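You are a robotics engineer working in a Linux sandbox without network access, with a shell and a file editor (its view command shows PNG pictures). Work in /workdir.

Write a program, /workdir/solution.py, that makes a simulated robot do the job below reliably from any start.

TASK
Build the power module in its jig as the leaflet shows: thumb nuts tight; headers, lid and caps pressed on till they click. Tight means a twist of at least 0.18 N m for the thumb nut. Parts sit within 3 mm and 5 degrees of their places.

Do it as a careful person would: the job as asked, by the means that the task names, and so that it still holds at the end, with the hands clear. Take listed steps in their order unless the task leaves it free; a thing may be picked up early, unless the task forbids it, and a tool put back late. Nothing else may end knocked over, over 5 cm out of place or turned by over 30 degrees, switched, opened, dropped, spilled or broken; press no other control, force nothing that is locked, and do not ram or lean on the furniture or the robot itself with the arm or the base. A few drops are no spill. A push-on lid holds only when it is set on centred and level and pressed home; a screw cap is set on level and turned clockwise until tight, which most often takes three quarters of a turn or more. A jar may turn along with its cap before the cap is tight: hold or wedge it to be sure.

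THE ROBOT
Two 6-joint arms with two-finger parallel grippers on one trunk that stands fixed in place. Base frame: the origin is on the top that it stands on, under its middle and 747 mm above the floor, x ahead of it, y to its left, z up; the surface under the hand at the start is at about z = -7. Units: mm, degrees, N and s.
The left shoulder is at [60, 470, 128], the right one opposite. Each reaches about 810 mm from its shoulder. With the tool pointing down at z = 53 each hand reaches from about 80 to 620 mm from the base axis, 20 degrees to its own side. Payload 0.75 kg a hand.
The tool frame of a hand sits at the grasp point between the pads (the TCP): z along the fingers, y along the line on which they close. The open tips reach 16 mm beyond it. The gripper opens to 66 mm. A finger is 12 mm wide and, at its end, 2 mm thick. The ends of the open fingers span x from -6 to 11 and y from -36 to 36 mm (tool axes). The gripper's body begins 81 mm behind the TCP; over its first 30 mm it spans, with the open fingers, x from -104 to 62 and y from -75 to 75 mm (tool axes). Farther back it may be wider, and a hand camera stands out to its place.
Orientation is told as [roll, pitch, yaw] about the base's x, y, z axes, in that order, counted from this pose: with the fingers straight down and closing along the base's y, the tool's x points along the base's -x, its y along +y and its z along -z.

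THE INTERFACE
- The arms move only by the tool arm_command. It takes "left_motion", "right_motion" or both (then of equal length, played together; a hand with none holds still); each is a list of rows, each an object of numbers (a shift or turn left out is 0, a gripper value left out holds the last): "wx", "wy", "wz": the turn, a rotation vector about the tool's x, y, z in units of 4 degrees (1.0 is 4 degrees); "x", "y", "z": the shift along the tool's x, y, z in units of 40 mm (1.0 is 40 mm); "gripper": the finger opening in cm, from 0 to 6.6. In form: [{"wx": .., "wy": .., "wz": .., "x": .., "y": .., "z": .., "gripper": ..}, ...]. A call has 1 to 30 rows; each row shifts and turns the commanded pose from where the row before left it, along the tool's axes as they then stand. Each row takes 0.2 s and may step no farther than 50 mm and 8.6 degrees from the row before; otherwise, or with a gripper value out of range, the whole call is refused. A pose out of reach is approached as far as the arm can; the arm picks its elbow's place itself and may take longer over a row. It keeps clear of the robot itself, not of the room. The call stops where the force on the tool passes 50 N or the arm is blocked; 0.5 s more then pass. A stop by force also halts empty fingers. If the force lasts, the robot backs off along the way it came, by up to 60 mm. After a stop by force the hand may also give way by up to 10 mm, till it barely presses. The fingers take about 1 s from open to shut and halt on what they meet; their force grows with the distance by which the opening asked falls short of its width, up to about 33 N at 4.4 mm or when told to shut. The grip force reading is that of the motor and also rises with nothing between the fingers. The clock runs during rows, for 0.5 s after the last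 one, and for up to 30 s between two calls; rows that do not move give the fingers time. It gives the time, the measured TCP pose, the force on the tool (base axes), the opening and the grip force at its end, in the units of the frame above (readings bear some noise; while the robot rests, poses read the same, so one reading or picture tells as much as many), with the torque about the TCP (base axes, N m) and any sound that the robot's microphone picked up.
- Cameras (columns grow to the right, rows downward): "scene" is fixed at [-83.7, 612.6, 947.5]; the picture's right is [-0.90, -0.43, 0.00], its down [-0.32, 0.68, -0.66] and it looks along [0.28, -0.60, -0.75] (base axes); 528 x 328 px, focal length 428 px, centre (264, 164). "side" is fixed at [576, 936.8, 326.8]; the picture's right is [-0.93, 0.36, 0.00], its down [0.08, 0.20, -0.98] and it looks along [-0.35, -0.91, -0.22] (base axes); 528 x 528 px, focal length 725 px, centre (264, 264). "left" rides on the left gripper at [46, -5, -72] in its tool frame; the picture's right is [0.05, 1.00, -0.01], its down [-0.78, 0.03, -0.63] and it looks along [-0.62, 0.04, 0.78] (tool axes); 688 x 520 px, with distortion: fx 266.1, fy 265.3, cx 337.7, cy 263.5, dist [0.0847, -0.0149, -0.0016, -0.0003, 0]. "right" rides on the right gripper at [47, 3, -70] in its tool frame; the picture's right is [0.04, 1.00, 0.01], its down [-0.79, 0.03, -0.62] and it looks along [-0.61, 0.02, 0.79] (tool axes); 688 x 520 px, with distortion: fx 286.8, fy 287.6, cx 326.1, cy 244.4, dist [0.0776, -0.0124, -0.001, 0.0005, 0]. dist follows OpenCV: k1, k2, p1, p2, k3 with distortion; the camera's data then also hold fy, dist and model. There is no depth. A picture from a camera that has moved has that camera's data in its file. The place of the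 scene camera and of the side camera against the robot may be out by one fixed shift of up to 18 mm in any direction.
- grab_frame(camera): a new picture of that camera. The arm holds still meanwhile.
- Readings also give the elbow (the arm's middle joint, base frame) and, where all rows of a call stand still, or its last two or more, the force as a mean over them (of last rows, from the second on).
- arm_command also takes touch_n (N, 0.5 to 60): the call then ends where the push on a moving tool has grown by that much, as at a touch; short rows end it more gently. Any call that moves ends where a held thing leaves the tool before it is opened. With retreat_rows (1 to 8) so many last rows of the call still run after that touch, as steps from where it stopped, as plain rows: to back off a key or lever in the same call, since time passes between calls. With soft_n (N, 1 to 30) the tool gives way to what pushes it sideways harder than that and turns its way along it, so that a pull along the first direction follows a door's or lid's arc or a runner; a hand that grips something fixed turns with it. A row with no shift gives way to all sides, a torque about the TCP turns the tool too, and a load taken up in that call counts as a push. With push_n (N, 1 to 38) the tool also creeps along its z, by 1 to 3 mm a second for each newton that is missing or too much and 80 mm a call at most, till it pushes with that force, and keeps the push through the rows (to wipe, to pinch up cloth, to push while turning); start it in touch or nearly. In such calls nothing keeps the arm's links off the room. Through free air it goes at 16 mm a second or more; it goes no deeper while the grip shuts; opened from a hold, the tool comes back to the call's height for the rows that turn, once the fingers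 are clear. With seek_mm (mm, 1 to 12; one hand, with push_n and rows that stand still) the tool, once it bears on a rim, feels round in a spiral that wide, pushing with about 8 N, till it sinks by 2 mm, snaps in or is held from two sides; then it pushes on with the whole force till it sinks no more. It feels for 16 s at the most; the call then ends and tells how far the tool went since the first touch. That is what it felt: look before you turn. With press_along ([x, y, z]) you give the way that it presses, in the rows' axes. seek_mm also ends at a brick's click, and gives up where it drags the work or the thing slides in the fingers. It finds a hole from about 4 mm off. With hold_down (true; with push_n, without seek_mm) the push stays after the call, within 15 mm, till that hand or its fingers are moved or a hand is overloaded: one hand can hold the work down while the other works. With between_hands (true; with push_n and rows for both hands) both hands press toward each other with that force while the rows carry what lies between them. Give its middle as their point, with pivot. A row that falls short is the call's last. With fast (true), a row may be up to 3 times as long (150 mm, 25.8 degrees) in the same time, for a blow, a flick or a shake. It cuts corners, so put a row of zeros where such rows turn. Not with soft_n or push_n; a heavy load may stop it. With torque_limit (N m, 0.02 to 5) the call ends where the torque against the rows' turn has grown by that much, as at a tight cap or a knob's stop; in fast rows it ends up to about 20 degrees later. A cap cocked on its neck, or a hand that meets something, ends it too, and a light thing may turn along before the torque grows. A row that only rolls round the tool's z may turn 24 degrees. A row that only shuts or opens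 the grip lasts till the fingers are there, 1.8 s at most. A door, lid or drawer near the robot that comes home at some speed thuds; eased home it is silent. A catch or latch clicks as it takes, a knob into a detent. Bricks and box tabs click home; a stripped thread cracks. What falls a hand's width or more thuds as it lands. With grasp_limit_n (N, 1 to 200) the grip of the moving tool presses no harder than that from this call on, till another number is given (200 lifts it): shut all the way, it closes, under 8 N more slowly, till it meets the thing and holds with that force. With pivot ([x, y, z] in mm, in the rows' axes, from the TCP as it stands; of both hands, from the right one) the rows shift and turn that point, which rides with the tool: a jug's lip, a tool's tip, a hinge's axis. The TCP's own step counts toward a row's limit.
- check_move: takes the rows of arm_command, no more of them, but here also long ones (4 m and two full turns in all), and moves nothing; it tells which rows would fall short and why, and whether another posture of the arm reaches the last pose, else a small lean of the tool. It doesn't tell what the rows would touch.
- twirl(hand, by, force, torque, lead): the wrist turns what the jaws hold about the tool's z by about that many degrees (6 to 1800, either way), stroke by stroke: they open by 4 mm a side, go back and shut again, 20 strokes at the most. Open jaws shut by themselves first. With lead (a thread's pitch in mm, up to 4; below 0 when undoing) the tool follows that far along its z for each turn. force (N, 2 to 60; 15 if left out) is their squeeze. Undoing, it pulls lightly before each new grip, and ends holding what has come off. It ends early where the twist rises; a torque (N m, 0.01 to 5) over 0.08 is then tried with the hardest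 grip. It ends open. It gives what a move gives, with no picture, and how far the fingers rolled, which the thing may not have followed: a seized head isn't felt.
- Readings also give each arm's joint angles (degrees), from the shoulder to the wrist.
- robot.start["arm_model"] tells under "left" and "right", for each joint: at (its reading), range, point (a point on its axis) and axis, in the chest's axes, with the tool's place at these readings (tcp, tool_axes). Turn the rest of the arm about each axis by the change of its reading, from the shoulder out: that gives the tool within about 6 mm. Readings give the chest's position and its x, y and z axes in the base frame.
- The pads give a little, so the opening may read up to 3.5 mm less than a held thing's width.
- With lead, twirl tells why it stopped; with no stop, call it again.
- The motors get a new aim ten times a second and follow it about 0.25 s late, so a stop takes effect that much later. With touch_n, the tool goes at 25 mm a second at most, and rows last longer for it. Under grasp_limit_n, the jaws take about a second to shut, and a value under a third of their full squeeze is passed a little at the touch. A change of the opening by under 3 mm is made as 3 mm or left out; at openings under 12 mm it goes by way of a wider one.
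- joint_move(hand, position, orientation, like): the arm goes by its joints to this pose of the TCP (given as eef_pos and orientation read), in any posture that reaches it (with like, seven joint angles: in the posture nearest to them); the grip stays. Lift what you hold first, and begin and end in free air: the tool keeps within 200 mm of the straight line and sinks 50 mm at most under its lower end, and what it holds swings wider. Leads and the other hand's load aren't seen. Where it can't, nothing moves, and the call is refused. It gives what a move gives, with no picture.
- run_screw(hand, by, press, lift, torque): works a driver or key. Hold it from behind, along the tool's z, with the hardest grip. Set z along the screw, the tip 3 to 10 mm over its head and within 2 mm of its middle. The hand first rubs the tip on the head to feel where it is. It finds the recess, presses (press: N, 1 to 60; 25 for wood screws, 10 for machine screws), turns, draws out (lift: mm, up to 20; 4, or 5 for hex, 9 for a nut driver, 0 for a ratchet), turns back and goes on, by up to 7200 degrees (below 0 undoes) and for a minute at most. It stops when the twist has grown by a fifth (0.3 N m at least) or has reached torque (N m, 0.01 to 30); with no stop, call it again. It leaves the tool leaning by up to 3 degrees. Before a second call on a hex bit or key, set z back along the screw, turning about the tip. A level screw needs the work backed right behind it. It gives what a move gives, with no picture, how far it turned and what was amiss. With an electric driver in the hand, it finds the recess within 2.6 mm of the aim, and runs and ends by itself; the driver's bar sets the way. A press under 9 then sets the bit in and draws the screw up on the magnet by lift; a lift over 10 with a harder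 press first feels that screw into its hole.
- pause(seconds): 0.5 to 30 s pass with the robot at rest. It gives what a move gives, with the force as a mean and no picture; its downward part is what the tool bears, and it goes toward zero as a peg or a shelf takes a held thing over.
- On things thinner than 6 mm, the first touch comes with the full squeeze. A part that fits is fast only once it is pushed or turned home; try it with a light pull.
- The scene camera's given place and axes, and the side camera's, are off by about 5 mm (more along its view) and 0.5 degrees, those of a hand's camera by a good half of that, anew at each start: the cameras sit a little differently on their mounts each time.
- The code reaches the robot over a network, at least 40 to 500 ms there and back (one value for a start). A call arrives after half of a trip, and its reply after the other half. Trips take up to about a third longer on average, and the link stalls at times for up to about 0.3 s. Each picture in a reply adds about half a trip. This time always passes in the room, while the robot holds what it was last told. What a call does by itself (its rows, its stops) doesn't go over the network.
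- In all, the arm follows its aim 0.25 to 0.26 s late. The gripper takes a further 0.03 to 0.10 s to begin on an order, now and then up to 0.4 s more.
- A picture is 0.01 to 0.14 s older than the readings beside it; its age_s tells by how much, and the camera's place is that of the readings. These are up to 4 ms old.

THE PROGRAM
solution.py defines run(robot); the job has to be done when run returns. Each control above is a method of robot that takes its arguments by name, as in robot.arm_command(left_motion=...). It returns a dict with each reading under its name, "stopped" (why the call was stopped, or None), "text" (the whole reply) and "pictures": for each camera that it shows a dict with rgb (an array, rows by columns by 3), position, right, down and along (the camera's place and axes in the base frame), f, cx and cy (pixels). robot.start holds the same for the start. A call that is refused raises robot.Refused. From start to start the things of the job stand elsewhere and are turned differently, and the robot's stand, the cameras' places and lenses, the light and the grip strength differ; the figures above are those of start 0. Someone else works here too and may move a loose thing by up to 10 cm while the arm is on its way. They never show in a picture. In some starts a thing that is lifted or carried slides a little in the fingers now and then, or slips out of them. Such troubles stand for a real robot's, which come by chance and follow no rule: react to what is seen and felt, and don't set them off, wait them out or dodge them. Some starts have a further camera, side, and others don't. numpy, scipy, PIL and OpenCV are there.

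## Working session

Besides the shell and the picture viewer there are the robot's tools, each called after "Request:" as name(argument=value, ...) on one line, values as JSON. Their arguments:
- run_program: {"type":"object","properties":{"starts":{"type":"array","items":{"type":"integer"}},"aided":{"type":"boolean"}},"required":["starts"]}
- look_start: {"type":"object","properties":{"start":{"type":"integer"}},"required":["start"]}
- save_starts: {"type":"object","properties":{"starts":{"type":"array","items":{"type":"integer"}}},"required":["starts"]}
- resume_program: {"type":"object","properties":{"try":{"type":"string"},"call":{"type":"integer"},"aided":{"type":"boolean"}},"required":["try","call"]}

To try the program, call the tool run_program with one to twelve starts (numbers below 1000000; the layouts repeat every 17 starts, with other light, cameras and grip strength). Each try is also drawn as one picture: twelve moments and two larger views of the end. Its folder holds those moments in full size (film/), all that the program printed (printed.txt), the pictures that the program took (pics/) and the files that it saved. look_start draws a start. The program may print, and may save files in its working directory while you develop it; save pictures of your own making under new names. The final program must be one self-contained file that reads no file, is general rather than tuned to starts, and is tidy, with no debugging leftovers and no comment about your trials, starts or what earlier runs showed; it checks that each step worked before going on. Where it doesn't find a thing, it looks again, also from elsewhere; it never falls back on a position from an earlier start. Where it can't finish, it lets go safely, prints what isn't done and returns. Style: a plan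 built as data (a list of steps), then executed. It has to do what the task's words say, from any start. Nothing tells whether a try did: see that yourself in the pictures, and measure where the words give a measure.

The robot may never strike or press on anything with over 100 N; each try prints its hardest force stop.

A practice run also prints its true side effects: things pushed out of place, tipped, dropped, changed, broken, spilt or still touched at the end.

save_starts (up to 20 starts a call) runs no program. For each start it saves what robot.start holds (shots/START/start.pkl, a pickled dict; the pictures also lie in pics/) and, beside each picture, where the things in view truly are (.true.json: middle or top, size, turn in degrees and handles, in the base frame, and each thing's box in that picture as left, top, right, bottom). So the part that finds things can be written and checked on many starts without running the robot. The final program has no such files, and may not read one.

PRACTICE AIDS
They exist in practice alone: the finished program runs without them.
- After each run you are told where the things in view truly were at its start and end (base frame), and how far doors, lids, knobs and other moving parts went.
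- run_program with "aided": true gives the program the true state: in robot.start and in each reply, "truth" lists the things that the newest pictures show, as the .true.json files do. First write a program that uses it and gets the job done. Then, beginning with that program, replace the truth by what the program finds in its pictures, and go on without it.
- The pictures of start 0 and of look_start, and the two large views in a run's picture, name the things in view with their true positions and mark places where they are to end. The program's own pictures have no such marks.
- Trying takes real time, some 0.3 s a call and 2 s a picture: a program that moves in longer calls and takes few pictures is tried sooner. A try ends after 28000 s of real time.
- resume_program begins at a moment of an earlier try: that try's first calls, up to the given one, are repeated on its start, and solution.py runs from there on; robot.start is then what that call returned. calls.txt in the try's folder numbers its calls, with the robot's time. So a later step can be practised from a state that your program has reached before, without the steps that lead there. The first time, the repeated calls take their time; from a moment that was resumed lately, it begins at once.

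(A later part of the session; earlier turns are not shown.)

```bash
cd /workdir; cat src/60_world.py src/70_calibration.py src/75_finding.py src/78_survey.py
```

```text
# ---------------------------------------------------------------- the bench, and moving about on it

class Bench:
    """What is known of the things on the bench, and both arms' ways between them."""

    PARKED = np.array([0, -14, 100, 0, 90, 0]) * DEG

    def __init__(self, robot):
        self.arms = [Arm(robot, side) for side in ('left', 'right')]
        self.top, self.scale = -5., .96
        self.fixtures = {arm.side + ' arm': Thing('arm base', model('arm base'), arm.shoulder @ spin('z', -arm.sign * 90 * DEG))
                         for arm in self.arms}
        self.fixtures['trunk'] = Thing('trunk', model('trunk'), np.eye(4))
        self.shapes, self.parts, self.lost = {}, [], []
        self.busy = self.arms[0]    # the arm that has worked last; the other one is parked
        self.held = None            # the grasp, while a hand holds a part
        self.unknown_height = 55.   # how high things may stand that haven't been seen yet

    def missing(self, score=0.):
        """The kinds of which not every part is known with at least this score."""
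        return [name for name, kind in KINDS.items()
                if sum(part.name == name and part.score >= score for part in self.parts) < kind.count]

    def add(self, part):
        """Takes in a part that was found; of two in one place, or one too many, the worst fit goes."""
        self.parts.append(part)
        for rivals, room in ((lambda other: np.linalg.norm(other.middle - part.middle) < 10, 1),
                             (lambda other: other.name == part.name, part.kind.count)):
            for other in sorted(filter(rivals, self.parts), key=lambda other: -other.score - other.seated)[room:]:
                self.parts.remove(other)

    def lose(self, part):
        """Forgets a part that isn't where it was thought to be."""
        self.parts.remove(part)
        self.lost.append(part)

    def loose(self, name):
        return [part for part in self.parts if part.name == name and not part.seated]

    def neighbours(self, part, reach=90):
        return [other for other in self.parts
                if other is not part and other.shape.distance(apply(inv(other.place), part.middle[None]))[0] < reach]

    def distance(self, points, ignore=()):
        """How far each point is from the nearest thing, up to 60 mm."""
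        flat = points.reshape(-1, 3)
        nearest = np.minimum(flat[:, 2] - self.top - self.unknown_height, 80)
        for thing in [*self.fixtures.values(), *self.parts]:
            if thing not in ignore and not (self.held and thing is self.held.part):
                skin = apply(thing.place, thing.shape.skin)
                near = np.flatnonzero(flat[:, 2] < skin[:, 2].max() + 60)
                near = near[((flat[near] > skin.min(0) - 70) & (flat[near] < skin.max(0) + 70)).all(1)]
                nearest[near] = np.minimum(nearest[near], thing.shape.distance(apply(inv(thing.place), flat[near])))
        return nearest.reshape(points.shape[:-1])

    def floor(self, point, reach):
        """The height of what is fixed in place under a point, or within reach of it."""
        x, y, z = grid(np.linspace(-reach, reach, 11), np.linspace(-reach, reach, 3), np.arange(1, 60))
        column = np.c_[x + point[0], y + point[1], z + self.top]
        firm = [self.fixtures[name] for name in LANDMARKS] + [part for part in self.parts if part.seated]
        inside = np.any([thing.shape.distance(apply(inv(thing.place), column)) < 0 for thing in firm], 0)
        return column[inside, 2].max(initial=self.top)

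    def clearance(self, arm, joints):
        """For each of a stack of postures, the least gap that the arm and its load leave to anything."""
        balls = hand_balls(arm.opening)
        balls = balls[(balls[:, 3] > 4) | np.isin(balls[:, 2], (15.7, -13, -50))]
        if self.held:
            skin = apply(self.held.hold, self.held.part.shape.skin)
            balls = np.vstack([balls, at_height(skin[::1 + len(skin) // 60], 0)])
        frames = arm.frames_at(np.nan_to_num(joints))
        forearm = apply(frames[2], np.outer([120, 180, 240], Z))
        return np.minimum((self.distance(apply(frames[6], balls[:, :3])) - balls[:, 3]).min(-1),
                          self.distance(forearm).min(-1) - 36)

    def route(self, arm, goal):
        """Joint angles along a way to the goal that bends upward and inward round what is in between."""
        if spare_travel(goal) < -5:
            raise Trouble(f'a pose is out of the {arm.side} arm\'s reach')
        count = int((abs(goal - arm.joints) / DEG / [4, 4, 5, 12, 10, 15]).max()) + 2
        direct = np.linspace(arm.joints, goal, count)
        rise, pull = grid([0, -50, -25, 12, 25, 45, 70, 100, 140, 190], [0, 35, 80, 140])
        wrists = links(direct)[4][:, None, :3, 3]
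        wrists = wrists + rise[:, None] * Z - pull[:, None] * unit(wrists * [1, 1, 0])
        options = np.repeat(direct[:, None], len(rise), 1)
        options[..., :3] = joints_for(shift(wrists + HAND * Z))[..., :3]
        gaps = self.clearance(arm, options)
        gaps[spare_travel(options) < min(0, spare_travel(direct).min()) - .1] = -99
        from_start, to_goal = np.arange(count), np.arange(count)[::-1]
        wanted = np.minimum(28, np.minimum(gaps[0, 0] + 14 * from_start, gaps[-1, 0] + 14 * to_goal))
        wanted = np.maximum(wanted, 16 if count > 2 else 0)
        cost = 30 * np.maximum(wanted[:, None] - gaps, 0) ** 2 + (12 if self.held else 2) * rise + pull
        jump = (rise[:, None] - rise) ** 2 + (pull[:, None] - pull) ** 2
        total, came_from = jump[0] + cost[0], []
        for row in cost[1:]:
            came_from.append((total[:, None] + jump).argmin(0))
            total = (total[:, None] + jump).min(0) + row
        chosen = [(total + jump[0]).argmin()]
        for earlier in came_from[::-1]:
            chosen.insert(0, earlier[chosen[0]])
        if (gaps[range(count), chosen] < np.minimum(wanted - 12, 6)).any():
            raise Trouble(f'the {arm.side} arm has no free way')
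        return np.vstack([arm.joints, options[range(count), chosen], goal])

    def travel(self, arm, goal):
        """Takes the arm to these joint angles; the other arm first makes room."""
        if goal is not self.PARKED:
            self.park(*[other for other in self.arms if other is not arm])
            self.busy = arm
        knots = self.route(arm, goal)
        tools = arm.tool_at(knots)
        steps = np.array([untwist(step) for step in inv(tools[:-1]) @ tools[1:]])
        rows = np.maximum(np.linalg.norm(steps[:, :3], axis=1) / (32 if self.held else 40),
                          np.linalg.norm(steps[:, 3:], axis=1) / (7.6 * DEG))
        along = np.r_[0, np.cumsum(rows + 1e-6)]
        ease = min(.4, along[-1] / 2)
        times = np.r_[np.linspace(ease, along[-1] - ease, int(np.ceil(along[-1] - 2 * ease)) + 1), along[-1]]
        arm.follow(np.array([np.interp(times, along, joint) for joint in knots.T]).T)

    def park(self, *arms):
        for arm in arms:
            if abs(arm.joints - self.PARKED).max() > 5 * DEG:
                self.travel(arm, self.PARKED)

    def viewpoints(self, arm, target, distances, slants, bearings, gap=18):
        """Postures from which the hand camera has the target in the free part of its picture."""
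        distance, slant, bearing, roll = grid(distances, slants, bearings, around(12))
        gaze = (shift(target) @ spin('z', bearing) @ spin('y', slant * DEG) @ shift(np.outer(distance, Z))
                @ DOWN @ spin('z', roll))
        joints = arm.solve(gaze @ spin('y', 20 * DEG) @ shift(-arm.eye[:3, 3]))
        joints = joints[spare_travel(joints) > 2]
        return joints[self.clearance(arm, joints) > gap] if len(joints) else joints
# ---------------------------------------------------------------- calibration against the jig and the trays

LANDMARKS = {'jig': (0, 0, 0), 'left tray': (-270, 55, 0), 'right tray': (270, 45, 0)}    # as screwed down, from the jig
Sighting = namedtuple('Sighting', 'picture name pose scale information')


class Calibration:
    """Finds the arms' errors, the jig's place and the size of things together."""

    ARM_SPREAD = np.r_[[2] * 3, np.array([.5, .5, .5, 1.5, 1, 1, 3, 3, 3.5]) * DEG, [4] * 3, [.3 * DEG] * 3]
    READING_NOISE = np.diag(np.repeat([.2, .04 * DEG], 3) ** 2)

    def __init__(self, bench, jig):
        self.bench, self.pictures, self.sightings = bench, [], []
        self.spread = np.r_[self.ARM_SPREAD, self.ARM_SPREAD, 60, 60, 8, .2, .04]
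        self.expected = np.r_[np.zeros(36), jig[:2, 3], bench.top, np.arctan2(jig[1, 0], jig[0, 0]), bench.scale]
        self.values, self.covariance = self.expected.copy(), np.diag(self.spread ** 2)
        self.publish()

    def columns(self, arm):
        return np.r_[18 * self.bench.arms.index(arm) + np.arange(18), 36:41]

    def landmark(self, name):
        place = shift(self.values[36:39]) @ spin('z', self.values[39]) @ shift(LANDMARKS[name])
        return place, 1. if name == 'left tray' else self.values[40]

    def publish(self):
        self.bench.top, self.bench.scale = self.values[[38, 40]]
        for name in LANDMARKS:
            place, scale = self.landmark(name)
            self.bench.fixtures[name] = Thing(name, model(name, scale), place)

    def slopes(self, arm, joints, name):
        """How a landmark's pose in the camera changes with each unknown that bears on it."""
        frames, (place, scale) = arm.frames_at(joints), self.landmark(name)
        to_camera, axes = inv(frames[6] @ arm.eye), joint_axes(frames)
        turns = np.c_[np.cross([frame[:3, 3] for frame in frames[:6]], axes), axes].T
        in_base = np.c_[-adjoint(arm.base), -turns, -adjoint(inv(to_camera)),
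                        np.eye(6)[:, :3], adjoint(self.landmark('jig')[0])[:, 5]]
        nearer = -(to_camera @ place)[:3, 3] / scale * (name != 'left tray')
        return np.c_[adjoint(to_camera) @ in_base, np.r_[nearer, 0, 0, 0]]

    def doubt(self, picture, name):
        """By how many pixels a landmark may lie from where it is expected in a picture."""
        columns = self.columns(picture.arm)
        middle = apply(inv(picture.camera), self.bench.fixtures[name].middle)
        slopes = (adjoint(shift(-middle)) @ self.slopes(picture.arm, picture.joints, name))[:3]
        return np.sqrt(np.trace(slopes @ self.covariance[np.ix_(columns, columns)] @ slopes.T)) * 300 / np.linalg.norm(middle)

    def sight(self, picture, name):
        thing, camera = self.bench.fixtures[name], picture.camera
        doubt = self.doubt(picture, name)
        radii, slide = ((8, 6, 5, 4, 3, 2), int(min(48, 2.5 * doubt))) if doubt > 1.6 else ((4, 3, 2), 0)
        found = fit(thing.shape, thing.place, [View(picture, camera)], np.repeat([1, .4], 3) * np.clip(doubt, 2, 15),
                    radii, slide=slide)
        if found.score < (.6 if name == 'jig' else .4) or found.count < .4 * len(thing.shape.edges):
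            return False
        carry = adjoint(shift(-thing.middle) @ camera)
        information = carry.T @ found.information @ carry / (1 if name == 'jig' else 6)
        information = information @ np.linalg.inv(np.eye(6) + self.READING_NOISE @ information)
        self.sightings.append(Sighting(picture, name, inv(camera) @ found.place, self.landmark(name)[1], information))
        return True

    def solve(self, rounds=4):
        """Fits all unknowns to the sightings; gives how badly each sighting fits."""
        for count in range(rounds):
            normal, pull, misfits = np.diag(self.spread ** -2), (self.expected - self.values) / self.spread ** 2, []
            for picture, name, pose, assumed_scale, information in self.sightings:
                place, scale = self.landmark(name)
                predicted = inv(picture.camera) @ place
                predicted[:3, 3] *= assumed_scale / scale
                error = untwist(pose @ inv(predicted))
                misfits.append(error @ information @ error)
                slopes, columns = self.slopes(picture.arm, picture.joints, name), self.columns(picture.arm)
                weighted = slopes.T @ information / (1 + misfits[-1] / 25 * (count > 1))
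                normal[np.ix_(columns, columns)] += weighted @ slopes
                pull[columns] += weighted @ error
            self.covariance = np.linalg.inv(normal)
            self.values = self.values + self.covariance @ pull
            for index, arm in enumerate(self.bench.arms):
                arm.errors = self.values[18 * index:][:18]
        self.publish()
        return np.array(misfits)

    def add(self, picture):
        self.pictures.append(picture)
        if [name for name in LANDMARKS if self.sight(picture, name)]:
            self.solve()

    def most_telling(self, arm, name, postures):
        """The posture whose view of the landmark would teach the most for the way there."""
        columns = self.columns(arm)
        covariance, noise = self.covariance[np.ix_(columns, columns)], 3 * self.READING_NOISE
        postures = postures[np.random.default_rng(len(self.pictures)).permutation(len(postures))[:120]]
        gains = [np.linalg.slogdet(noise + slopes @ covariance @ slopes.T)[1]
                 for slopes in (self.slopes(arm, joints, name) for joints in postures)]
        return postures[np.argmax(gains - .6 * abs(postures - arm.joints).max(1))]

    def take_views(self, arm, names):
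        for name in names:
            target = self.bench.fixtures[name].middle
            postures = self.bench.viewpoints(arm, target, (190, 250) if name == 'jig' else (230, 280), (0, 22, 42), around(8))
            if len(postures):
                self.bench.travel(arm, self.most_telling(arm, name, postures))
                self.add(arm.photograph())

    def finish(self):
        """Measures all pictures anew, now that it is known where to look in them."""
        for _ in range(2):
            self.sightings = []
            for picture, name in itertools.product(self.pictures, LANDMARKS):
                self.sight(picture, name)
            misfits = self.solve(5)
        print('cal', self.values[36:], [(s.picture.arm.side[0] + s.name[0], round(v)) for s, v in zip(self.sightings, misfits) if v > 25], len(misfits))  #D
        floors = np.hstack([sheet(self.bench.fixtures[name].place @ shift(5.5 * Z), 180, 220, 12) for name in list(LANDMARKS)[1:]])
        for arm in self.bench.arms:
            if sum(sighting.picture.arm is arm and misfit < 25 for sighting, misfit in zip(self.sightings, misfits)) < 8:
                raise Trouble(f'the {arm.side} arm could not be calibrated')
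            arm.calibrated = True
            arm.grey = np.nanmedian([picture.colours_at(floors) for picture in self.pictures if picture.arm is arm], (0, 1, 2))
        for picture in self.pictures:
            picture.blind, picture.masks = picture.finger_mask(1), {}
# ---------------------------------------------------------------- finding the parts

Spot = namedtuple('Spot', 'picture colour pixel at radius area hue rank')
WEAK_FIT, GOOD_FIT, SURE_FIT = .45, .52, .65


def hidden_by(things, points, eye, grow=0.):
    return np.any([np.zeros(len(points), bool)] + [thing.hides(points, eye, grow) for thing in things], 0)


def spots(bench, picture, colour):
    """The patches of a colour that lie on the bench; those seen best have the lowest rank."""
    eye, tall = picture.camera[:3, 3], [thing for name, thing in bench.fixtures.items() if name not in LANDMARKS]
    _, labels, stats, middles = cv2.connectedComponentsWithStats(picture.mask(colour))
    for k in np.flatnonzero(stats[1:, 4] > 40) + 1:
        at, beside, below = picture.on_level(middles[k] + [[0, 0], [1, 0], [0, 1]], bench.top + 10)
        area = stats[k, 4] * abs(np.cross(beside - at, below - at) @ unit(eye - at))
        slant, distance = angle_between(eye - at, Z), np.linalg.norm(eye - at)
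        on_bench = -120 < at[0] < 700 and abs(at[1]) < 640 and not hidden_by(tall, at[None], eye)[0]
        if on_bench and area > 60 and slant < 62 * DEG and distance < 480:
            patch = np.uint8(labels == k)
            cut = (cv2.dilate(patch, None) & picture.blind).any()
            hue = hue_of(np.array(cv2.mean(picture.rgb, patch)[:3]) / picture.arm.grey)
            yield Spot(picture, colour, middles[k], at, stats[k, 2:4].max() / 2, area, hue, distance * (1 + slant ** 2 + 2 * cut))


def colour_match(view, part, others):
    """How much more the part's colour shows within its outline than just round it, from -1 to 1."""
    size, eye = np.linalg.norm(part.shape.high - part.shape.low) + 10, view.camera[:3, 3]
    facing = shift(part.middle) @ turn_onto(Z, eye - part.middle)
    points = sheet(facing, size, size, size / 28).reshape(-1, 3)
    pixels = view.picture.project(apply(inv(view.camera), points))
    points = points + size * unit(points - eye)
    free = ~view.picture.is_blind(pixels) & ~hidden_by(others, points, eye, 1)
    column, row = np.rint(pixels[free]).astype(int).T
    coloured = view.picture.mask(part.kind.colour)[row, column]
    core, body, halo = [part.hides(points[free], eye, grow) for grow in (-.5, 1.5, 5)]
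    return coloured[core].sum() / (core.sum() + 1) - coloured[halo & ~body].sum() / ((halo & ~body).sum() + 1)


def views_of(bench, part, pictures, most=4):
    """The few pictures that show a part best, from directions that differ."""
    middle, skin, ranks, chosen = part.middle, apply(part.place, part.shape.skin), {}, []
    for picture in pictures:
        eye, local = picture.camera[:3, 3], apply(inv(picture.camera), skin)
        unseen = (picture.is_blind(picture.project(local)) | (local[:, 2] < 20)).mean()
        slant, distance = angle_between(eye - middle, Z), np.linalg.norm(eye - middle)
        if unseen < .5 and distance < 480 and slant < 70 * DEG and not hidden_by(bench.fixtures.values(), middle[None] + 4 * Z, eye)[0]:
            ranks[picture] = distance * (1 + slant ** 2 / 3 + 3 * unseen), eye - middle
    while ranks and len(chosen) < most:
        best = min(ranks, key=lambda picture: ranks[picture][0])
        chosen.append(View(best, best.camera, .4))
        ranks = {picture: entry for picture, entry in ranks.items() if angle_between(entry[1], ranks[best][1]) > 12 * DEG}
    return chosen


def measure(bench, part, views, spread=(5, 5, 5, 10, 10, 12), radii=(5, 4, 3, 2, 2), slide=0):
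    """Fits a loose part to the views, and rates the fit by edges and colour together."""
    others = bench.neighbours(part)
    found = fit(part.shape, part.place, views, spread, radii, others, slide)
    if part.kind.colour == 'white' or found.score < .4:
        return found._replace(score=found.score ** 2)
    match = np.median([colour_match(view, Part(part.name, part.shape, found.place), others) for view in views])
    return found._replace(score=found.score * np.clip(.4 + .7 * match, 0, 1))


def resting_places(bench, name, spot):
    """The places where a part of this kind could rest so as to look like the spot."""
    kind, shape = KINDS[name], bench.shapes[name]
    for rest in kind.rests:
        count = 24 if shape.high[0] < 30 else 72
        turns = spin('z', around(count)[:count // kind.symmetry if abs(rest[2, 2]) > .99 else count])
        height = -apply(rest, shape.skin - shape.middle)[:, 2].min()
        at = spot.picture.on_level(spot.pixel, bench.floor(spot.at, shape.high[0] / 2) + height)[0]
        yield shift(at) @ turns @ rest @ shift(-shape.middle)


def identify(bench, spot, names, pictures):
    """The parts that might explain a spot, each fitted to the pictures."""
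    view = View(spot.picture, spot.picture.camera)
    for name in names:
        kind, shape = KINDS[name], bench.shapes[name]
        share = spot.area / np.sort(shape.high - shape.low)[1:].prod()
        least, most = (.07, .9) if kind.colour == 'white' else (.2, 2.6)
        if kind.colour == spot.colour and kind.hues[0] <= spot.hue <= kind.hues[1] and least < share < most:
            edge_field = spot.picture.edge_field(spot.pixel[None], 40 + 3 * spot.radius, 1 + spot.radius / 50)
            guesses = np.vstack(list(resting_places(bench, name, spot)))
            for place in sweep(shape, guesses, view, edge_field, int(3 + spot.radius / 3), 3):
                first = fit(shape, place, [view], (5, 5, 1.5, 5, 5, 10), (5, 4, 3))
                part = Part(name, shape, first.place)
                views = views_of(bench, part, pictures) if first.score > .4 else []
                if len(views) > 1:
                    part.place, part.score = measure(bench, part, views, slide=7)[:2]
                    yield part


def discover(bench, pictures):
    """Adds to the bench the missing parts that these pictures show."""
    colours, tried = {KINDS[name].colour for name in bench.missing()}, []
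    seen = [spot for picture in pictures for colour in colours for spot in spots(bench, picture, colour)]
    for spot in sorted(seen, key=lambda spot: spot.rank):
        alike = [part for part in bench.parts if part.kind.colour == spot.colour and part.score >= SURE_FIT]
        if hidden_by(alike, spot.picture.on_level(spot.pixel, bench.top), spot.picture.camera[:3, 3], 2)[0] \
                or sum(old.colour == spot.colour and np.linalg.norm(old.at - spot.at) < 20 for old in tried) > 2:
            continue
        tried.append(spot)
        part = max(identify(bench, spot, bench.missing(SURE_FIT), pictures), key=lambda part: part.score, default=None)
        if part and part.score > .35: print('  spot', spot.colour, spot.at, part.name, round(part.score, 2))  #D
        if part and part.score > WEAK_FIT:
            bench.add(part)
# ---------------------------------------------------------------- the first look round

LEAFLET_TILT = shift(5 * Z) @ spin('x', 60.6 * DEG)
SURVEY = ((70, 130), (260, 60), (430, 60), (500, 330), (380, 430), (270, 300), (100, 290))   # on the arm's own side
HEADER_TINTS = {'blue header': (-1, 0, 1), 'green header': (-.6, 1.2, -.6), 'yellow header': (.8, .3, -1.1)}


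def look_down(bench, arm, target, distance=290, slants=(0, 15, 30, 45)):
    """Takes a picture of a place from as nearly above it as the arm can; None if it can't."""
    postures = bench.viewpoints(arm, target, [distance], slants, around(8))
    if len(postures):
        eyes = (arm.tool_at(postures) @ arm.eye)[:, :3, 3]
        bench.travel(arm, postures[np.argmin(2 * angle_between(eyes - target, Z) + abs(postures - arm.joints).max(1))])
        return arm.photograph()


def find_jig(bench):
    """Looks for the jig's yellow triangle, and fits the jig round it."""
    shape = model('jig', bench.scale)
    for arm, (x, y) in itertools.product(bench.arms, ((190, 50), (130, 20), (250, 130), (250, -40), (150, 150), (150, -100))):
        picture = look_down(bench, arm, np.array([x, y, bench.top]))
        for spot in spots(bench, picture, 'warm') if picture else ():
            if spot.area < 300 and 25 < spot.hue < 80:
                view = View(picture, picture.camera)
                guesses = shift(spot.at - 10 * Z) @ spin('z', around(90)) @ shift(np.array([65, 38.3, 0]) * bench.scale)
                for guess in sweep(shape, guesses, view, picture.edge_field(spot.pixel[None], 400, 1.5), 3, 2):
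                    found = fit(shape, guess, [view], (15, 15, 15, 4, 4, 6), (7, 5, 4, 3, 2, 2))
                    print('jig?', spot.at, round(found.score, 2), found.count)  #D
                    if found.count > 130 and found.score > .85:
                        return found.place, picture
    raise Trouble('the jig was not found')


def find_leaflet(bench, pictures):
    shape = model('leaflet')
    x, y = grid(np.arange(-80, 81, 20), np.arange(170, 291, 15))
    guesses = bench.fixtures['jig'].place @ shift(np.c_[x, y, 0 * x]) @ LEAFLET_TILT
    views = sorted((View(picture, picture.camera, .5) for picture in pictures),
                   key=lambda view: -len(visible_edges(view, shape, guesses[len(guesses) // 2])[0]))[:10]
    starts = [start for view in views[:3]
              for start in sweep(shape, guesses, view, view.picture.edge_field(np.zeros((1, 2)), 999, 2.5), 16, 2)]
    found = max((fit(shape, start, views, (20, 20, 2, 1, 1, 4), (12, 9, 7, 5, 3, 2)) for start in starts),
                key=lambda found: found.score, default=None)
    print('leaflet', found and (found.score, found.count))  #D
    if found and found.score > .7:
        bench.fixtures['leaflet'] = Thing('leaflet', shape, found.place)
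        return found.place


def headers_shown(picture, leaflet):
    """The headers from left to right, as printed under the row of three red caps; None if unclear."""
    print_ = picture.colours_at(sheet(leaflet @ shift(TOP_VIEW), 130, 80, .5)) / np.float32(picture.arm.grey)
    tint = cv2.blur(np.nan_to_num(print_ / (print_.sum(2, keepdims=True) + .3)), (15, 7))
    pitch, drop = 47, 48
    redness = tint[..., 0] - 2 * tint[..., 1]
    row_of_three = np.min([redness[:-drop, k * pitch:][:, :len(redness[0]) - 2 * pitch] for k in range(3)], 0)
    row, column = np.unravel_index(cv2.GaussianBlur(row_of_three, (0, 0), 5).argmax(), row_of_three.shape)
    tints = tint[row + drop, column + pitch * np.arange(3)] @ np.transpose(list(HEADER_TINTS.values()))
    print('caps', row, column, row_of_three[row, column], tints.ravel())  #D
    if row_of_three[row, column] > .1 and sorted(tints.argmax(1)) == [0, 1, 2] and tints.max(1).min() > .08:
        return [list(HEADER_TINTS)[k] for k in tints.argmax(1)]


def read_leaflet(bench, pictures):
    """Finds the leaflet, and reads from it which header goes where."""
    leaflet = find_leaflet(bench, pictures)
    for distance, arm in itertools.product((230, 290, 190), bench.arms[::-1]):
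        guess = bench.fixtures['jig'].place @ shift(220 * Y) @ LEAFLET_TILT if leaflet is None else leaflet
        target = apply(guess, TOP_VIEW)
        postures = bench.viewpoints(arm, target, [distance], (25, 40, 55), around(24))
        if len(postures):
            tools = arm.tool_at(postures)
            askew = angle_between((tools @ arm.eye)[:, :3, 3] - target, guess[:3, 2])
            bench.travel(arm, postures[np.argmin(2 * askew + abs(tools[:, :3, 0] @ guess[:3, 0]) + abs(postures - arm.joints).max(1) / 5)])
            pictures.append(arm.photograph())
            leaflet = find_leaflet(bench, pictures) if leaflet is None else leaflet
            headers = None if leaflet is None else headers_shown(pictures[-1], leaflet)
            if headers:
                return headers
    raise Trouble('the leaflet could not be read')


def look_round(bench):
    """Calibrates both arms while they look over the whole bench; gives the pictures."""
    for arm in bench.arms:
        arm.relax()
    room = model('room for the leaflet')
    bench.fixtures['leaflet'] = Thing('leaflet', room, shift(370 * X) @ spin('z', -90 * DEG) @ LEAFLET_TILT)
    jig, picture = find_jig(bench)
    calibration = Calibration(bench, jig)
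    calibration.add(picture)
    bench.fixtures['leaflet'].place = bench.fixtures['jig'].place @ shift(165 * Y) @ LEAFLET_TILT
    bench.fixtures['wall'] = Thing('wall', model('wall'), bench.fixtures['jig'].place)
    for arm in bench.arms:
        calibration.take_views(arm, ['jig'] * 5 + [arm.side + ' tray'] * 3 + ['jig'] * 3)
        for x, y in SURVEY:
            picture = look_down(bench, arm, np.array([x, y * arm.sign, bench.top]))
            if picture:
                calibration.add(picture)
    calibration.finish()
    bench.shapes = {name: model(kind.model, bench.scale) for name, kind in KINDS.items()}
    return calibration.pictures
```

```bash
cd /workdir; cat src/80_grasping.py src/82_looking.py
```

```text
# ---------------------------------------------------------------- choosing a grasp

PAD = np.array([3.6, 0, 12])        # where the fingers bear on a part, in tool axes
ALL_ROUND, LEANS = np.arange(0, 360, 15), np.arange(-60, 61, 7.5)

# How a model may be taken: its width there, the points between the pads, and the hand's turns and leans
# from straight down when the model rests in the given way.
Grip = namedtuple('Grip', 'width points turns leans rest', defaults=(ALL_ROUND, LEANS, UPRIGHT))
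GRIPS = {
    'plate': [Grip(53.8, [(x, 0, z) for x in (0, -8, 8) for z in (0, 2, 4.2)], (0, 180), LEANS[5:-5])],
    'housing': [Grip(54, [(x, 0, z) for x in (0, -17, 17) for z in (8, 12)], (0, 180), LEANS[5:-5])],
    'nut': [Grip(26.4, [(0, 0, 27.5)]), Grip(26.4, [(0, 0, 28.5)], (0, 180), LEANS[4:-4:2], ON_EDGE),
            Grip(35.1, [(0, 0, 17.5)], (90, 270), LEANS[4:-4:2], ON_EDGE),
            Grip(26.4, [(0, 0, 27.5)], ALL_ROUND, (-52.5, -45, -37.5, 0, 37.5, 45, 52.5), ON_HEAD),
            Grip(14.9, [(0, 0, 13)], ALL_ROUND, (-45, 0, 45), ON_HEAD)],
    'substrate': [Grip(11.8, [(0, 8, 26)]), Grip(11.8, [(0, 8, 22)], ALL_ROUND, (-120, -100, -80, 80, 100, 120))],
    'header': [Grip(18.1, [(0, y, 19) for y in (0, 1, 2, 3, 4)], (90, 270)), Grip(7.9, [(0, 0, 19)], (0, 180)),
               Grip(18.1, [(0, y, z) for y in (1.5, 3) for z in (7, 13, 20)], (90, 270), LEANS[4:-4:2], LYING),
               Grip(26.1, [(x, y, 13) for y in (1.5, 3) for x in (-4, 0, 4)], (0, 180), LEANS[4:-4:2], LYING),
               Grip(7.9, [(2, 0, 13)], (0, 180), LEANS[4:-4:2], ON_EDGE)],
    'lid': [Grip(41.5, [(x, 0, z) for x in (-17.25, 17.25) for z in (11.5, 13.5)], (0, 180), LEANS[5:-5])],
    'cap': [Grip(18.9, [(0, 0, 7), (0, 0, 9)]), Grip(18.9, [(0, 0, 6.5)], (0, 180), LEANS[2:-2:2], ON_EDGE),
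            Grip(18.9, [(0, 0, 6.5)], ALL_ROUND, (-45, 45), ON_HEAD)],
}
REGRASP_COST = 4        # how much awkwardness it is worth to save setting a part down on the way


@dataclass(eq=False)
class Grasp:
    part: Part
    arm: Arm
    hold: np.ndarray        # the part's pose in tool axes
    width: float
    origin: np.ndarray      # the place that the part is taken from
    target: np.ndarray      # the place that it is taken to
    final: bool             # false if it is only set down there for a better grasp
    cost: float


def holds_of(bench, part):
    """Every way to hold a part: its poses in tool axes, the widths, and how much each is disliked."""
    holds, widths, dislike = [], [], []
    for width, points, turns, leans, rest in GRIPS[part.kind.model]:
        turn, point, lean = grid(turns, range(len(points)), leans)
        at = np.array(points)[point.astype(int)]
        hand = spin('z', turn * DEG) @ spin('y', lean * DEG) @ DOWN @ shift(-PAD)
        holds.append(inv(shift(at * bench.scale) @ inv(rest) @ hand))
        widths.append(0 * turn + width * bench.scale)
        dislike.append(np.linalg.norm((at - points[0]) * [.03, .3, .3], axis=1))
    return np.vstack(holds), np.concatenate(widths), np.concatenate(dislike)


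def strain(arm, tools):
    """How awkward these tool poses are for an arm; infinite where it can't come to them or leave them."""
    spare = np.min([spare_travel(arm.solve(poses))
                    for poses in (shift(-8 * Z) @ tools, shift(45 * Z) @ tools, tools @ shift(-55 * Z))], 0)
    lean = angle_between(tools[..., :3, 2], -Z) / DEG
    return np.where(spare > 2, (lean / 25) ** 2 + (np.maximum(20 - spare, 0) / 8) ** 2, np.inf)


def crowding(bench, tools, opening, part):
    """How near the hand comes to other things at these poses and on its way there; infinite if it touches."""
    balls = hand_balls(min(opening, 66))
    body = balls[balls[:, 3] > 4]
    balls = np.vstack([balls, body - [0, 0, 28, 0], body - [0, 0, 55, 0]])
    gaps = bench.distance(apply(tools, balls[:, :3]), [part]) - balls[:, 3] - np.clip(-balls[:, 2] / 16, 0, 6)
    return np.where((gaps > 0).all(1), (np.maximum(4 - gaps, 0) ** 2).sum(1) / 60, np.inf)


def seen_end_on(arm, part, holds):
    """A cost for the holds in which the camera looks along a tall part, and so can't tell its tilt."""
    eyes = apply(inv(holds), arm.eye[None, :3, 3])[:, 0] - part.shape.middle
    return 9 * np.clip((32 - angle_between(eyes, Z) / DEG) / 12, 0, 1) * (part.shape.high[2] > part.shape.high[0])


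def free_spots(bench, part, count=12):
    """Level spots that are clear of everything and easy to reach."""
    radius = np.linalg.norm(part.shape.high - part.shape.low) / 2 + 8
    reach, angle = grid(np.linspace(0, radius, 4), around(16))
    spots = np.c_[tuple(grid(np.arange(100, 480, 25), np.arange(-450, 451, 25), bench.top + np.array([0, 5.4])))]
    discs = spots[:, None] + np.c_[reach * np.cos(angle), reach * np.sin(angle), 0 * angle]
    borne = bench.distance(discs - Z, bench.parts).max(1) < 0
    clear = np.min([bench.distance(discs + height * Z, [part]).min(1) for height in (2, 12)], 0) > 1
    spots = spots[borne & clear]
    awkward = np.hypot(spots[:, 0] - 300, abs(spots[:, 1]) - 170) - 8 * bench.distance(spots + 45 * Z, [part])
    chosen = []
    for spot in spots[np.argsort(awkward)]:
        if len(chosen) < count and all(np.linalg.norm(spot - other) > 70 for other in chosen):
            chosen.append(spot)
    return chosen


def stopovers(bench, part):
    """Places where a part can be set down for a new grasp."""
    rests = [rest for rest in part.kind.rests if abs(rest[2, :3]).max() > .999]
    for spot, rest in itertools.product(free_spots(bench, part), rests):
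        height = -apply(rest, part.shape.skin - part.shape.middle)[:, 2].min()
        yield from shift(spot + height * Z) @ spin('z', around(12)) @ rest @ shift(-part.shape.middle)


def cheapest_way(bench, part, targets, between=()):
    """The first grasp on the best way of a part to any of the targets, over any places between; None if there is none."""
    holds, widths, dislike = holds_of(bench, part)
    places, to_tool = [part.place, *targets, *between], inv(holds)
    costs = np.full((len(places), 2, len(holds)), np.inf)
    for cost, place in zip(costs, places):
        tools = place @ to_tool
        usable = (abs(tools[:, 2, 1]) < .42) & (tools[:, 2, 2] < -.49)
        cost[:, usable] = [strain(arm, tools[usable]) + 10 * tools[usable, 2, 1] ** 2 for arm in bench.arms]
    costs[1:1 + len(targets)] += seen_end_on(bench.busy, part, holds)
    links_, is_target = costs.reshape(len(places), -1), np.isin(np.arange(len(places)) - 1, range(len(targets)))
    carry = REGRASP_COST + np.tile(dislike, 2) + part.failures * np.random.default_rng(part.failures).exponential(3, 2 * len(holds))
    checked = set()
    while True:
        to_go = np.where(is_target, 0, np.inf)
        for _ in range(3):
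            onward = links_ + to_go[:, None]
            totals = links_ + carry + onward.min(0)
            to_go = np.where(is_target, 0, totals.min(1))
        if np.isinf(to_go[0]):
            return None
        way = [0]
        while not is_target[way[-1]]:
            way.append(onward[:, totals[way[-1]].argmin()].argmin())
        if checked.issuperset(way):
            arm, hold = divmod(totals[0].argmin(), len(holds))
            return Grasp(part, bench.arms[arm], holds[hold], widths[hold], part.place, places[way[1]], len(way) == 2, to_go[0])
        for index, width in itertools.product(set(way) - checked, set(widths)):
            usable = np.isfinite(costs[index]).any(0) & (widths == width)
            opening = width + (8 if is_target[index] else 12)
            costs[index][:, usable] += crowding(bench, places[index] @ to_tool[usable], opening, part)
        checked.update(way)


def choose_grasp(bench, part, place):
    """How to take a part on its way to a place: straight there if that is easy, else over a stopover."""
    turn_to_rest(part)
    direct = cheapest_way(bench, part, turned(part, place))
    if direct and direct.cost < 2.5 * REGRASP_COST:
        return direct
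    return cheapest_way(bench, part, turned(part, place), stopovers(bench, part))


def turned(part, place):
    """All places that are as good as this one, by the part's symmetry."""
    return place @ spin('z', around(part.kind.symmetry))


def nearest_turn(part, place):
    """Of the places as good as this one, that which is turned most like the part now."""
    turn = inv(place) @ part.place
    angle, notch = np.arctan2(turn[1, 0] - turn[0, 1], turn[0, 0] + turn[1, 1]), 2 * np.pi / part.kind.symmetry
    return place @ spin('z', angle if part.kind.symmetry > 2 else notch * round(angle / notch))


def turn_to_rest(part):
    """Turns a part by its symmetry, which changes nothing, so that it is most like one of its rests."""
    if part.kind.symmetry > 2:
        part.place = part.place @ spin('z', np.arctan2(part.place[2, 1], part.place[2, 0]))
    elif part.kind.symmetry == 2 and part.place[2, :2].sum() < 0:
        part.place = part.place @ spin('z', np.pi)
# ---------------------------------------------------------------- looking closely, and searching

def nearest_arm(bench, point):
    return min(bench.arms, key=lambda arm: np.linalg.norm(arm.base[:3, 3] - point) - 60 * (arm is bench.busy))


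def close_look(bench, arm, part, count=2):
    """Pictures of a part from near by, each from another side."""
    size, pictures = np.linalg.norm(part.shape.high - part.shape.low), []
    postures = bench.viewpoints(arm, part.middle, 110 + size * np.array([.5, 1.2, 1.2]) + [0, 0, 70], (0, 20, 40), around(8))
    sides = (arm.tool_at(postures) @ arm.eye)[:, :3, 3] - part.middle
    if arm.opening < 60:
        arm.grip(66)
    for _ in range(min(count, len(postures))):
        apart = np.min([0 * sides[:, 0] + .9] + [angle_between(sides, old.camera[:3, 3] - part.middle) for old in pictures], 0)
        bench.travel(arm, postures[np.argmin(abs(postures - arm.joints).max(1) + np.linalg.norm(sides, axis=1) / 50 - 4 * apart)])
        pictures.append(arm.photograph())
    return pictures


def search(bench, name):
    """Looks for a missing part round where it was lost and, unless another will do for now, all over the bench."""
    near = [(part.middle, distance) for part in bench.lost if part.name == name for distance in (200, 280)][-2:]
    survey = [(np.array([x, y * sign, 0]), distance) for distance in (220, 300) for sign in BOTH for x, y in SURVEY]
    for index, (target, distance) in enumerate(near + survey):
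        if name not in bench.missing() or index >= len(near) and bench.loose(name):
            return
        target = np.r_[target[:2], bench.top]
        arm = nearest_arm(bench, target)
        arm.grip(66)
        pictures = [look_down(bench, arm, target, distance, slants) for slants in ((0, 15, 30), (25, 40))]
        discover(bench, list(filter(None, pictures)))


def rest_on_floor(bench, part):
    """Takes out a small error in a loose part's height, by setting it on what lies under it."""
    skin = apply(part.place, part.shape.skin)
    lowest = skin[skin[:, 2] < skin[:, 2].min() + 1.5]
    floor = max(bench.floor(point, 0) for point in lowest[::1 + len(lowest) // 6])
    gap = lowest[:, 2].mean() - floor
    if abs(gap) < 2:
        part.place = shift(-.7 * gap * Z) @ part.place


def pins_shown(picture, face, scale):
    """How clearly a header's end face shows its row of four pins."""
    colours = picture.colours_at(sheet(face, 14.4 * scale, 4.2 * scale, .18 * scale))
    colours = cv2.GaussianBlur(np.nan_to_num(colours), (1, 0), sigmaX=.1, sigmaY=2.5)
    colours -= cv2.blur(colours, (20, 1))
    ripple = np.linalg.norm((colours * np.exp(2j * np.pi * np.arange(colours.shape[1]) / 20)[:, None]).mean(1), axis=1)
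    return (1.41 * ripple ** 2 / (np.linalg.norm(colours.std(1), axis=1) + .01)).max()


def check_ends(bench, arm, header):
    """Looks at a header's ends, and turns its model round if the pins are at the other one."""
    ends, signs = (header.place, header.flipped), [1.2, 1.2]
    postures = bench.viewpoints(arm, header.middle, (115, 135, 160), (0, 35, 50), around(16), 12)
    eyes = (arm.tool_at(postures) @ arm.eye)[:, :3, 3]
    others = [*bench.fixtures.values(), *bench.neighbours(header)]
    for index, end in enumerate(ends):
        face = end @ shift(header.shape.high * Z)
        askew = angle_between(eyes - face[:3, 3], face[:3, 2])
        effort = np.linalg.norm(eyes - face[:3, 3], axis=1) / 40 + 4 * askew + .4 * abs(postures - arm.joints).max(1)
        choice = next((k for k in np.argsort(effort) if askew[k] < 62 * DEG and not hidden_by(others, face[None, :3, 3], eyes[k], 1)[0]), None)
        if choice is not None and max(signs) < 2:
            bench.travel(arm, postures[choice])
            picture = arm.photograph()
            seen = fit(header.shape, header.place, [View(picture, picture.camera)], (1, 1, .5, 1, 1, 2), (4, 3, 2)).place
            signs[index] = pins_shown(picture, seen @ inv(header.place) @ face, bench.scale)
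            snap('end%.1f' % signs[index], picture, header.shape, seen)  #D
    print('  ends', signs)  #D
    header.place, header.ends_known = ends[np.argmax(signs)], max(signs) > 2


def inspect(bench, arm, part):
    """Measures a loose part from near by; gives the pictures."""
    pictures = close_look(bench, arm, part)
    views = views_of(bench, part, pictures)
    found = measure(bench, part, views, (3, 3, 2, 5, 5, 8), slide=10)
    print('  inspect', part.name, robot_n(), round(found.score, 2), len(views), untwist(inv(part.place) @ found.place) / U6)  #D
    for view in views: snap('insp%.2f' % found.score, view.picture, part.shape, found.place)  #D
    if found.score < GOOD_FIT:
        bench.lose(part)
        discover(bench, pictures)
        raise Trouble(f'the {part.name} is not where it was')
    part.place, part.score = found.place, max(found.score, SURE_FIT)
    return pictures


def aligned_view(bench, picture):
    """The view of a picture, its camera shifted by what the jig and the housing on it tell."""
    view, information, pull = View(picture, picture.camera), np.eye(3), np.zeros(3)
    things = [bench.fixtures['jig']] + bench.neighbours(bench.fixtures['jig'], 130)
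    for thing in things:
        if thing.name == 'jig' or thing.name == 'housing' and thing.seated:
            others = [other for other in things if other is not thing]
            found = fit(thing.shape, thing.place, [view], (1.5, 1.5, 1, .01, .01, .01), (4, 3, 2), others)
            print('    align', thing.name, round(found.score, 2), found.count, found.place[:3, 3] - thing.place[:3, 3])  #D
            if found.score > .6:
                information = information + found.information[:3, :3] / 10
                pull += found.information[:3, :3] / 10 @ (thing.place - found.place)[:3, 3]
    return View(picture, shift(np.linalg.solve(information, pull)) @ view.camera, .2)


def look_at_seat(bench, arm, part, seat):
    """Measures a part on the jig; gives how far it is beside and over its seat, and how far it is turned."""
    views = [aligned_view(bench, picture) for picture in close_look(bench, arm, part)]
    starts = [part.place] + [shift(height * Z) @ nearest_turn(part, seat) for height in (0, 3, 6)]
    found = max((fit(part.shape, start, views, (2, 2, 4, 4, 4, 3), (6, 4, 3, 2, 2), bench.neighbours(part)) for start in starts),
                key=lambda found: found.score * found.count / (found.count + 10))
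    part.place = found.place
    off = untwist(inv(nearest_turn(part, seat)) @ part.place)
    print('  seat', part.name, robot_n(), round(found.score, 2), found.count, off / U6)  #D
    for view in views: snap('seat%.2f' % found.score, view.picture, part.shape, found.place, view.camera, others=bench.neighbours(part))  #D
    if found.score < .42:
        bench.lose(part)
        raise Trouble(f'the {part.name} is not on its seat')
    return np.linalg.norm(off[:2]), off[2], np.linalg.norm(off[3:]) / DEG
```

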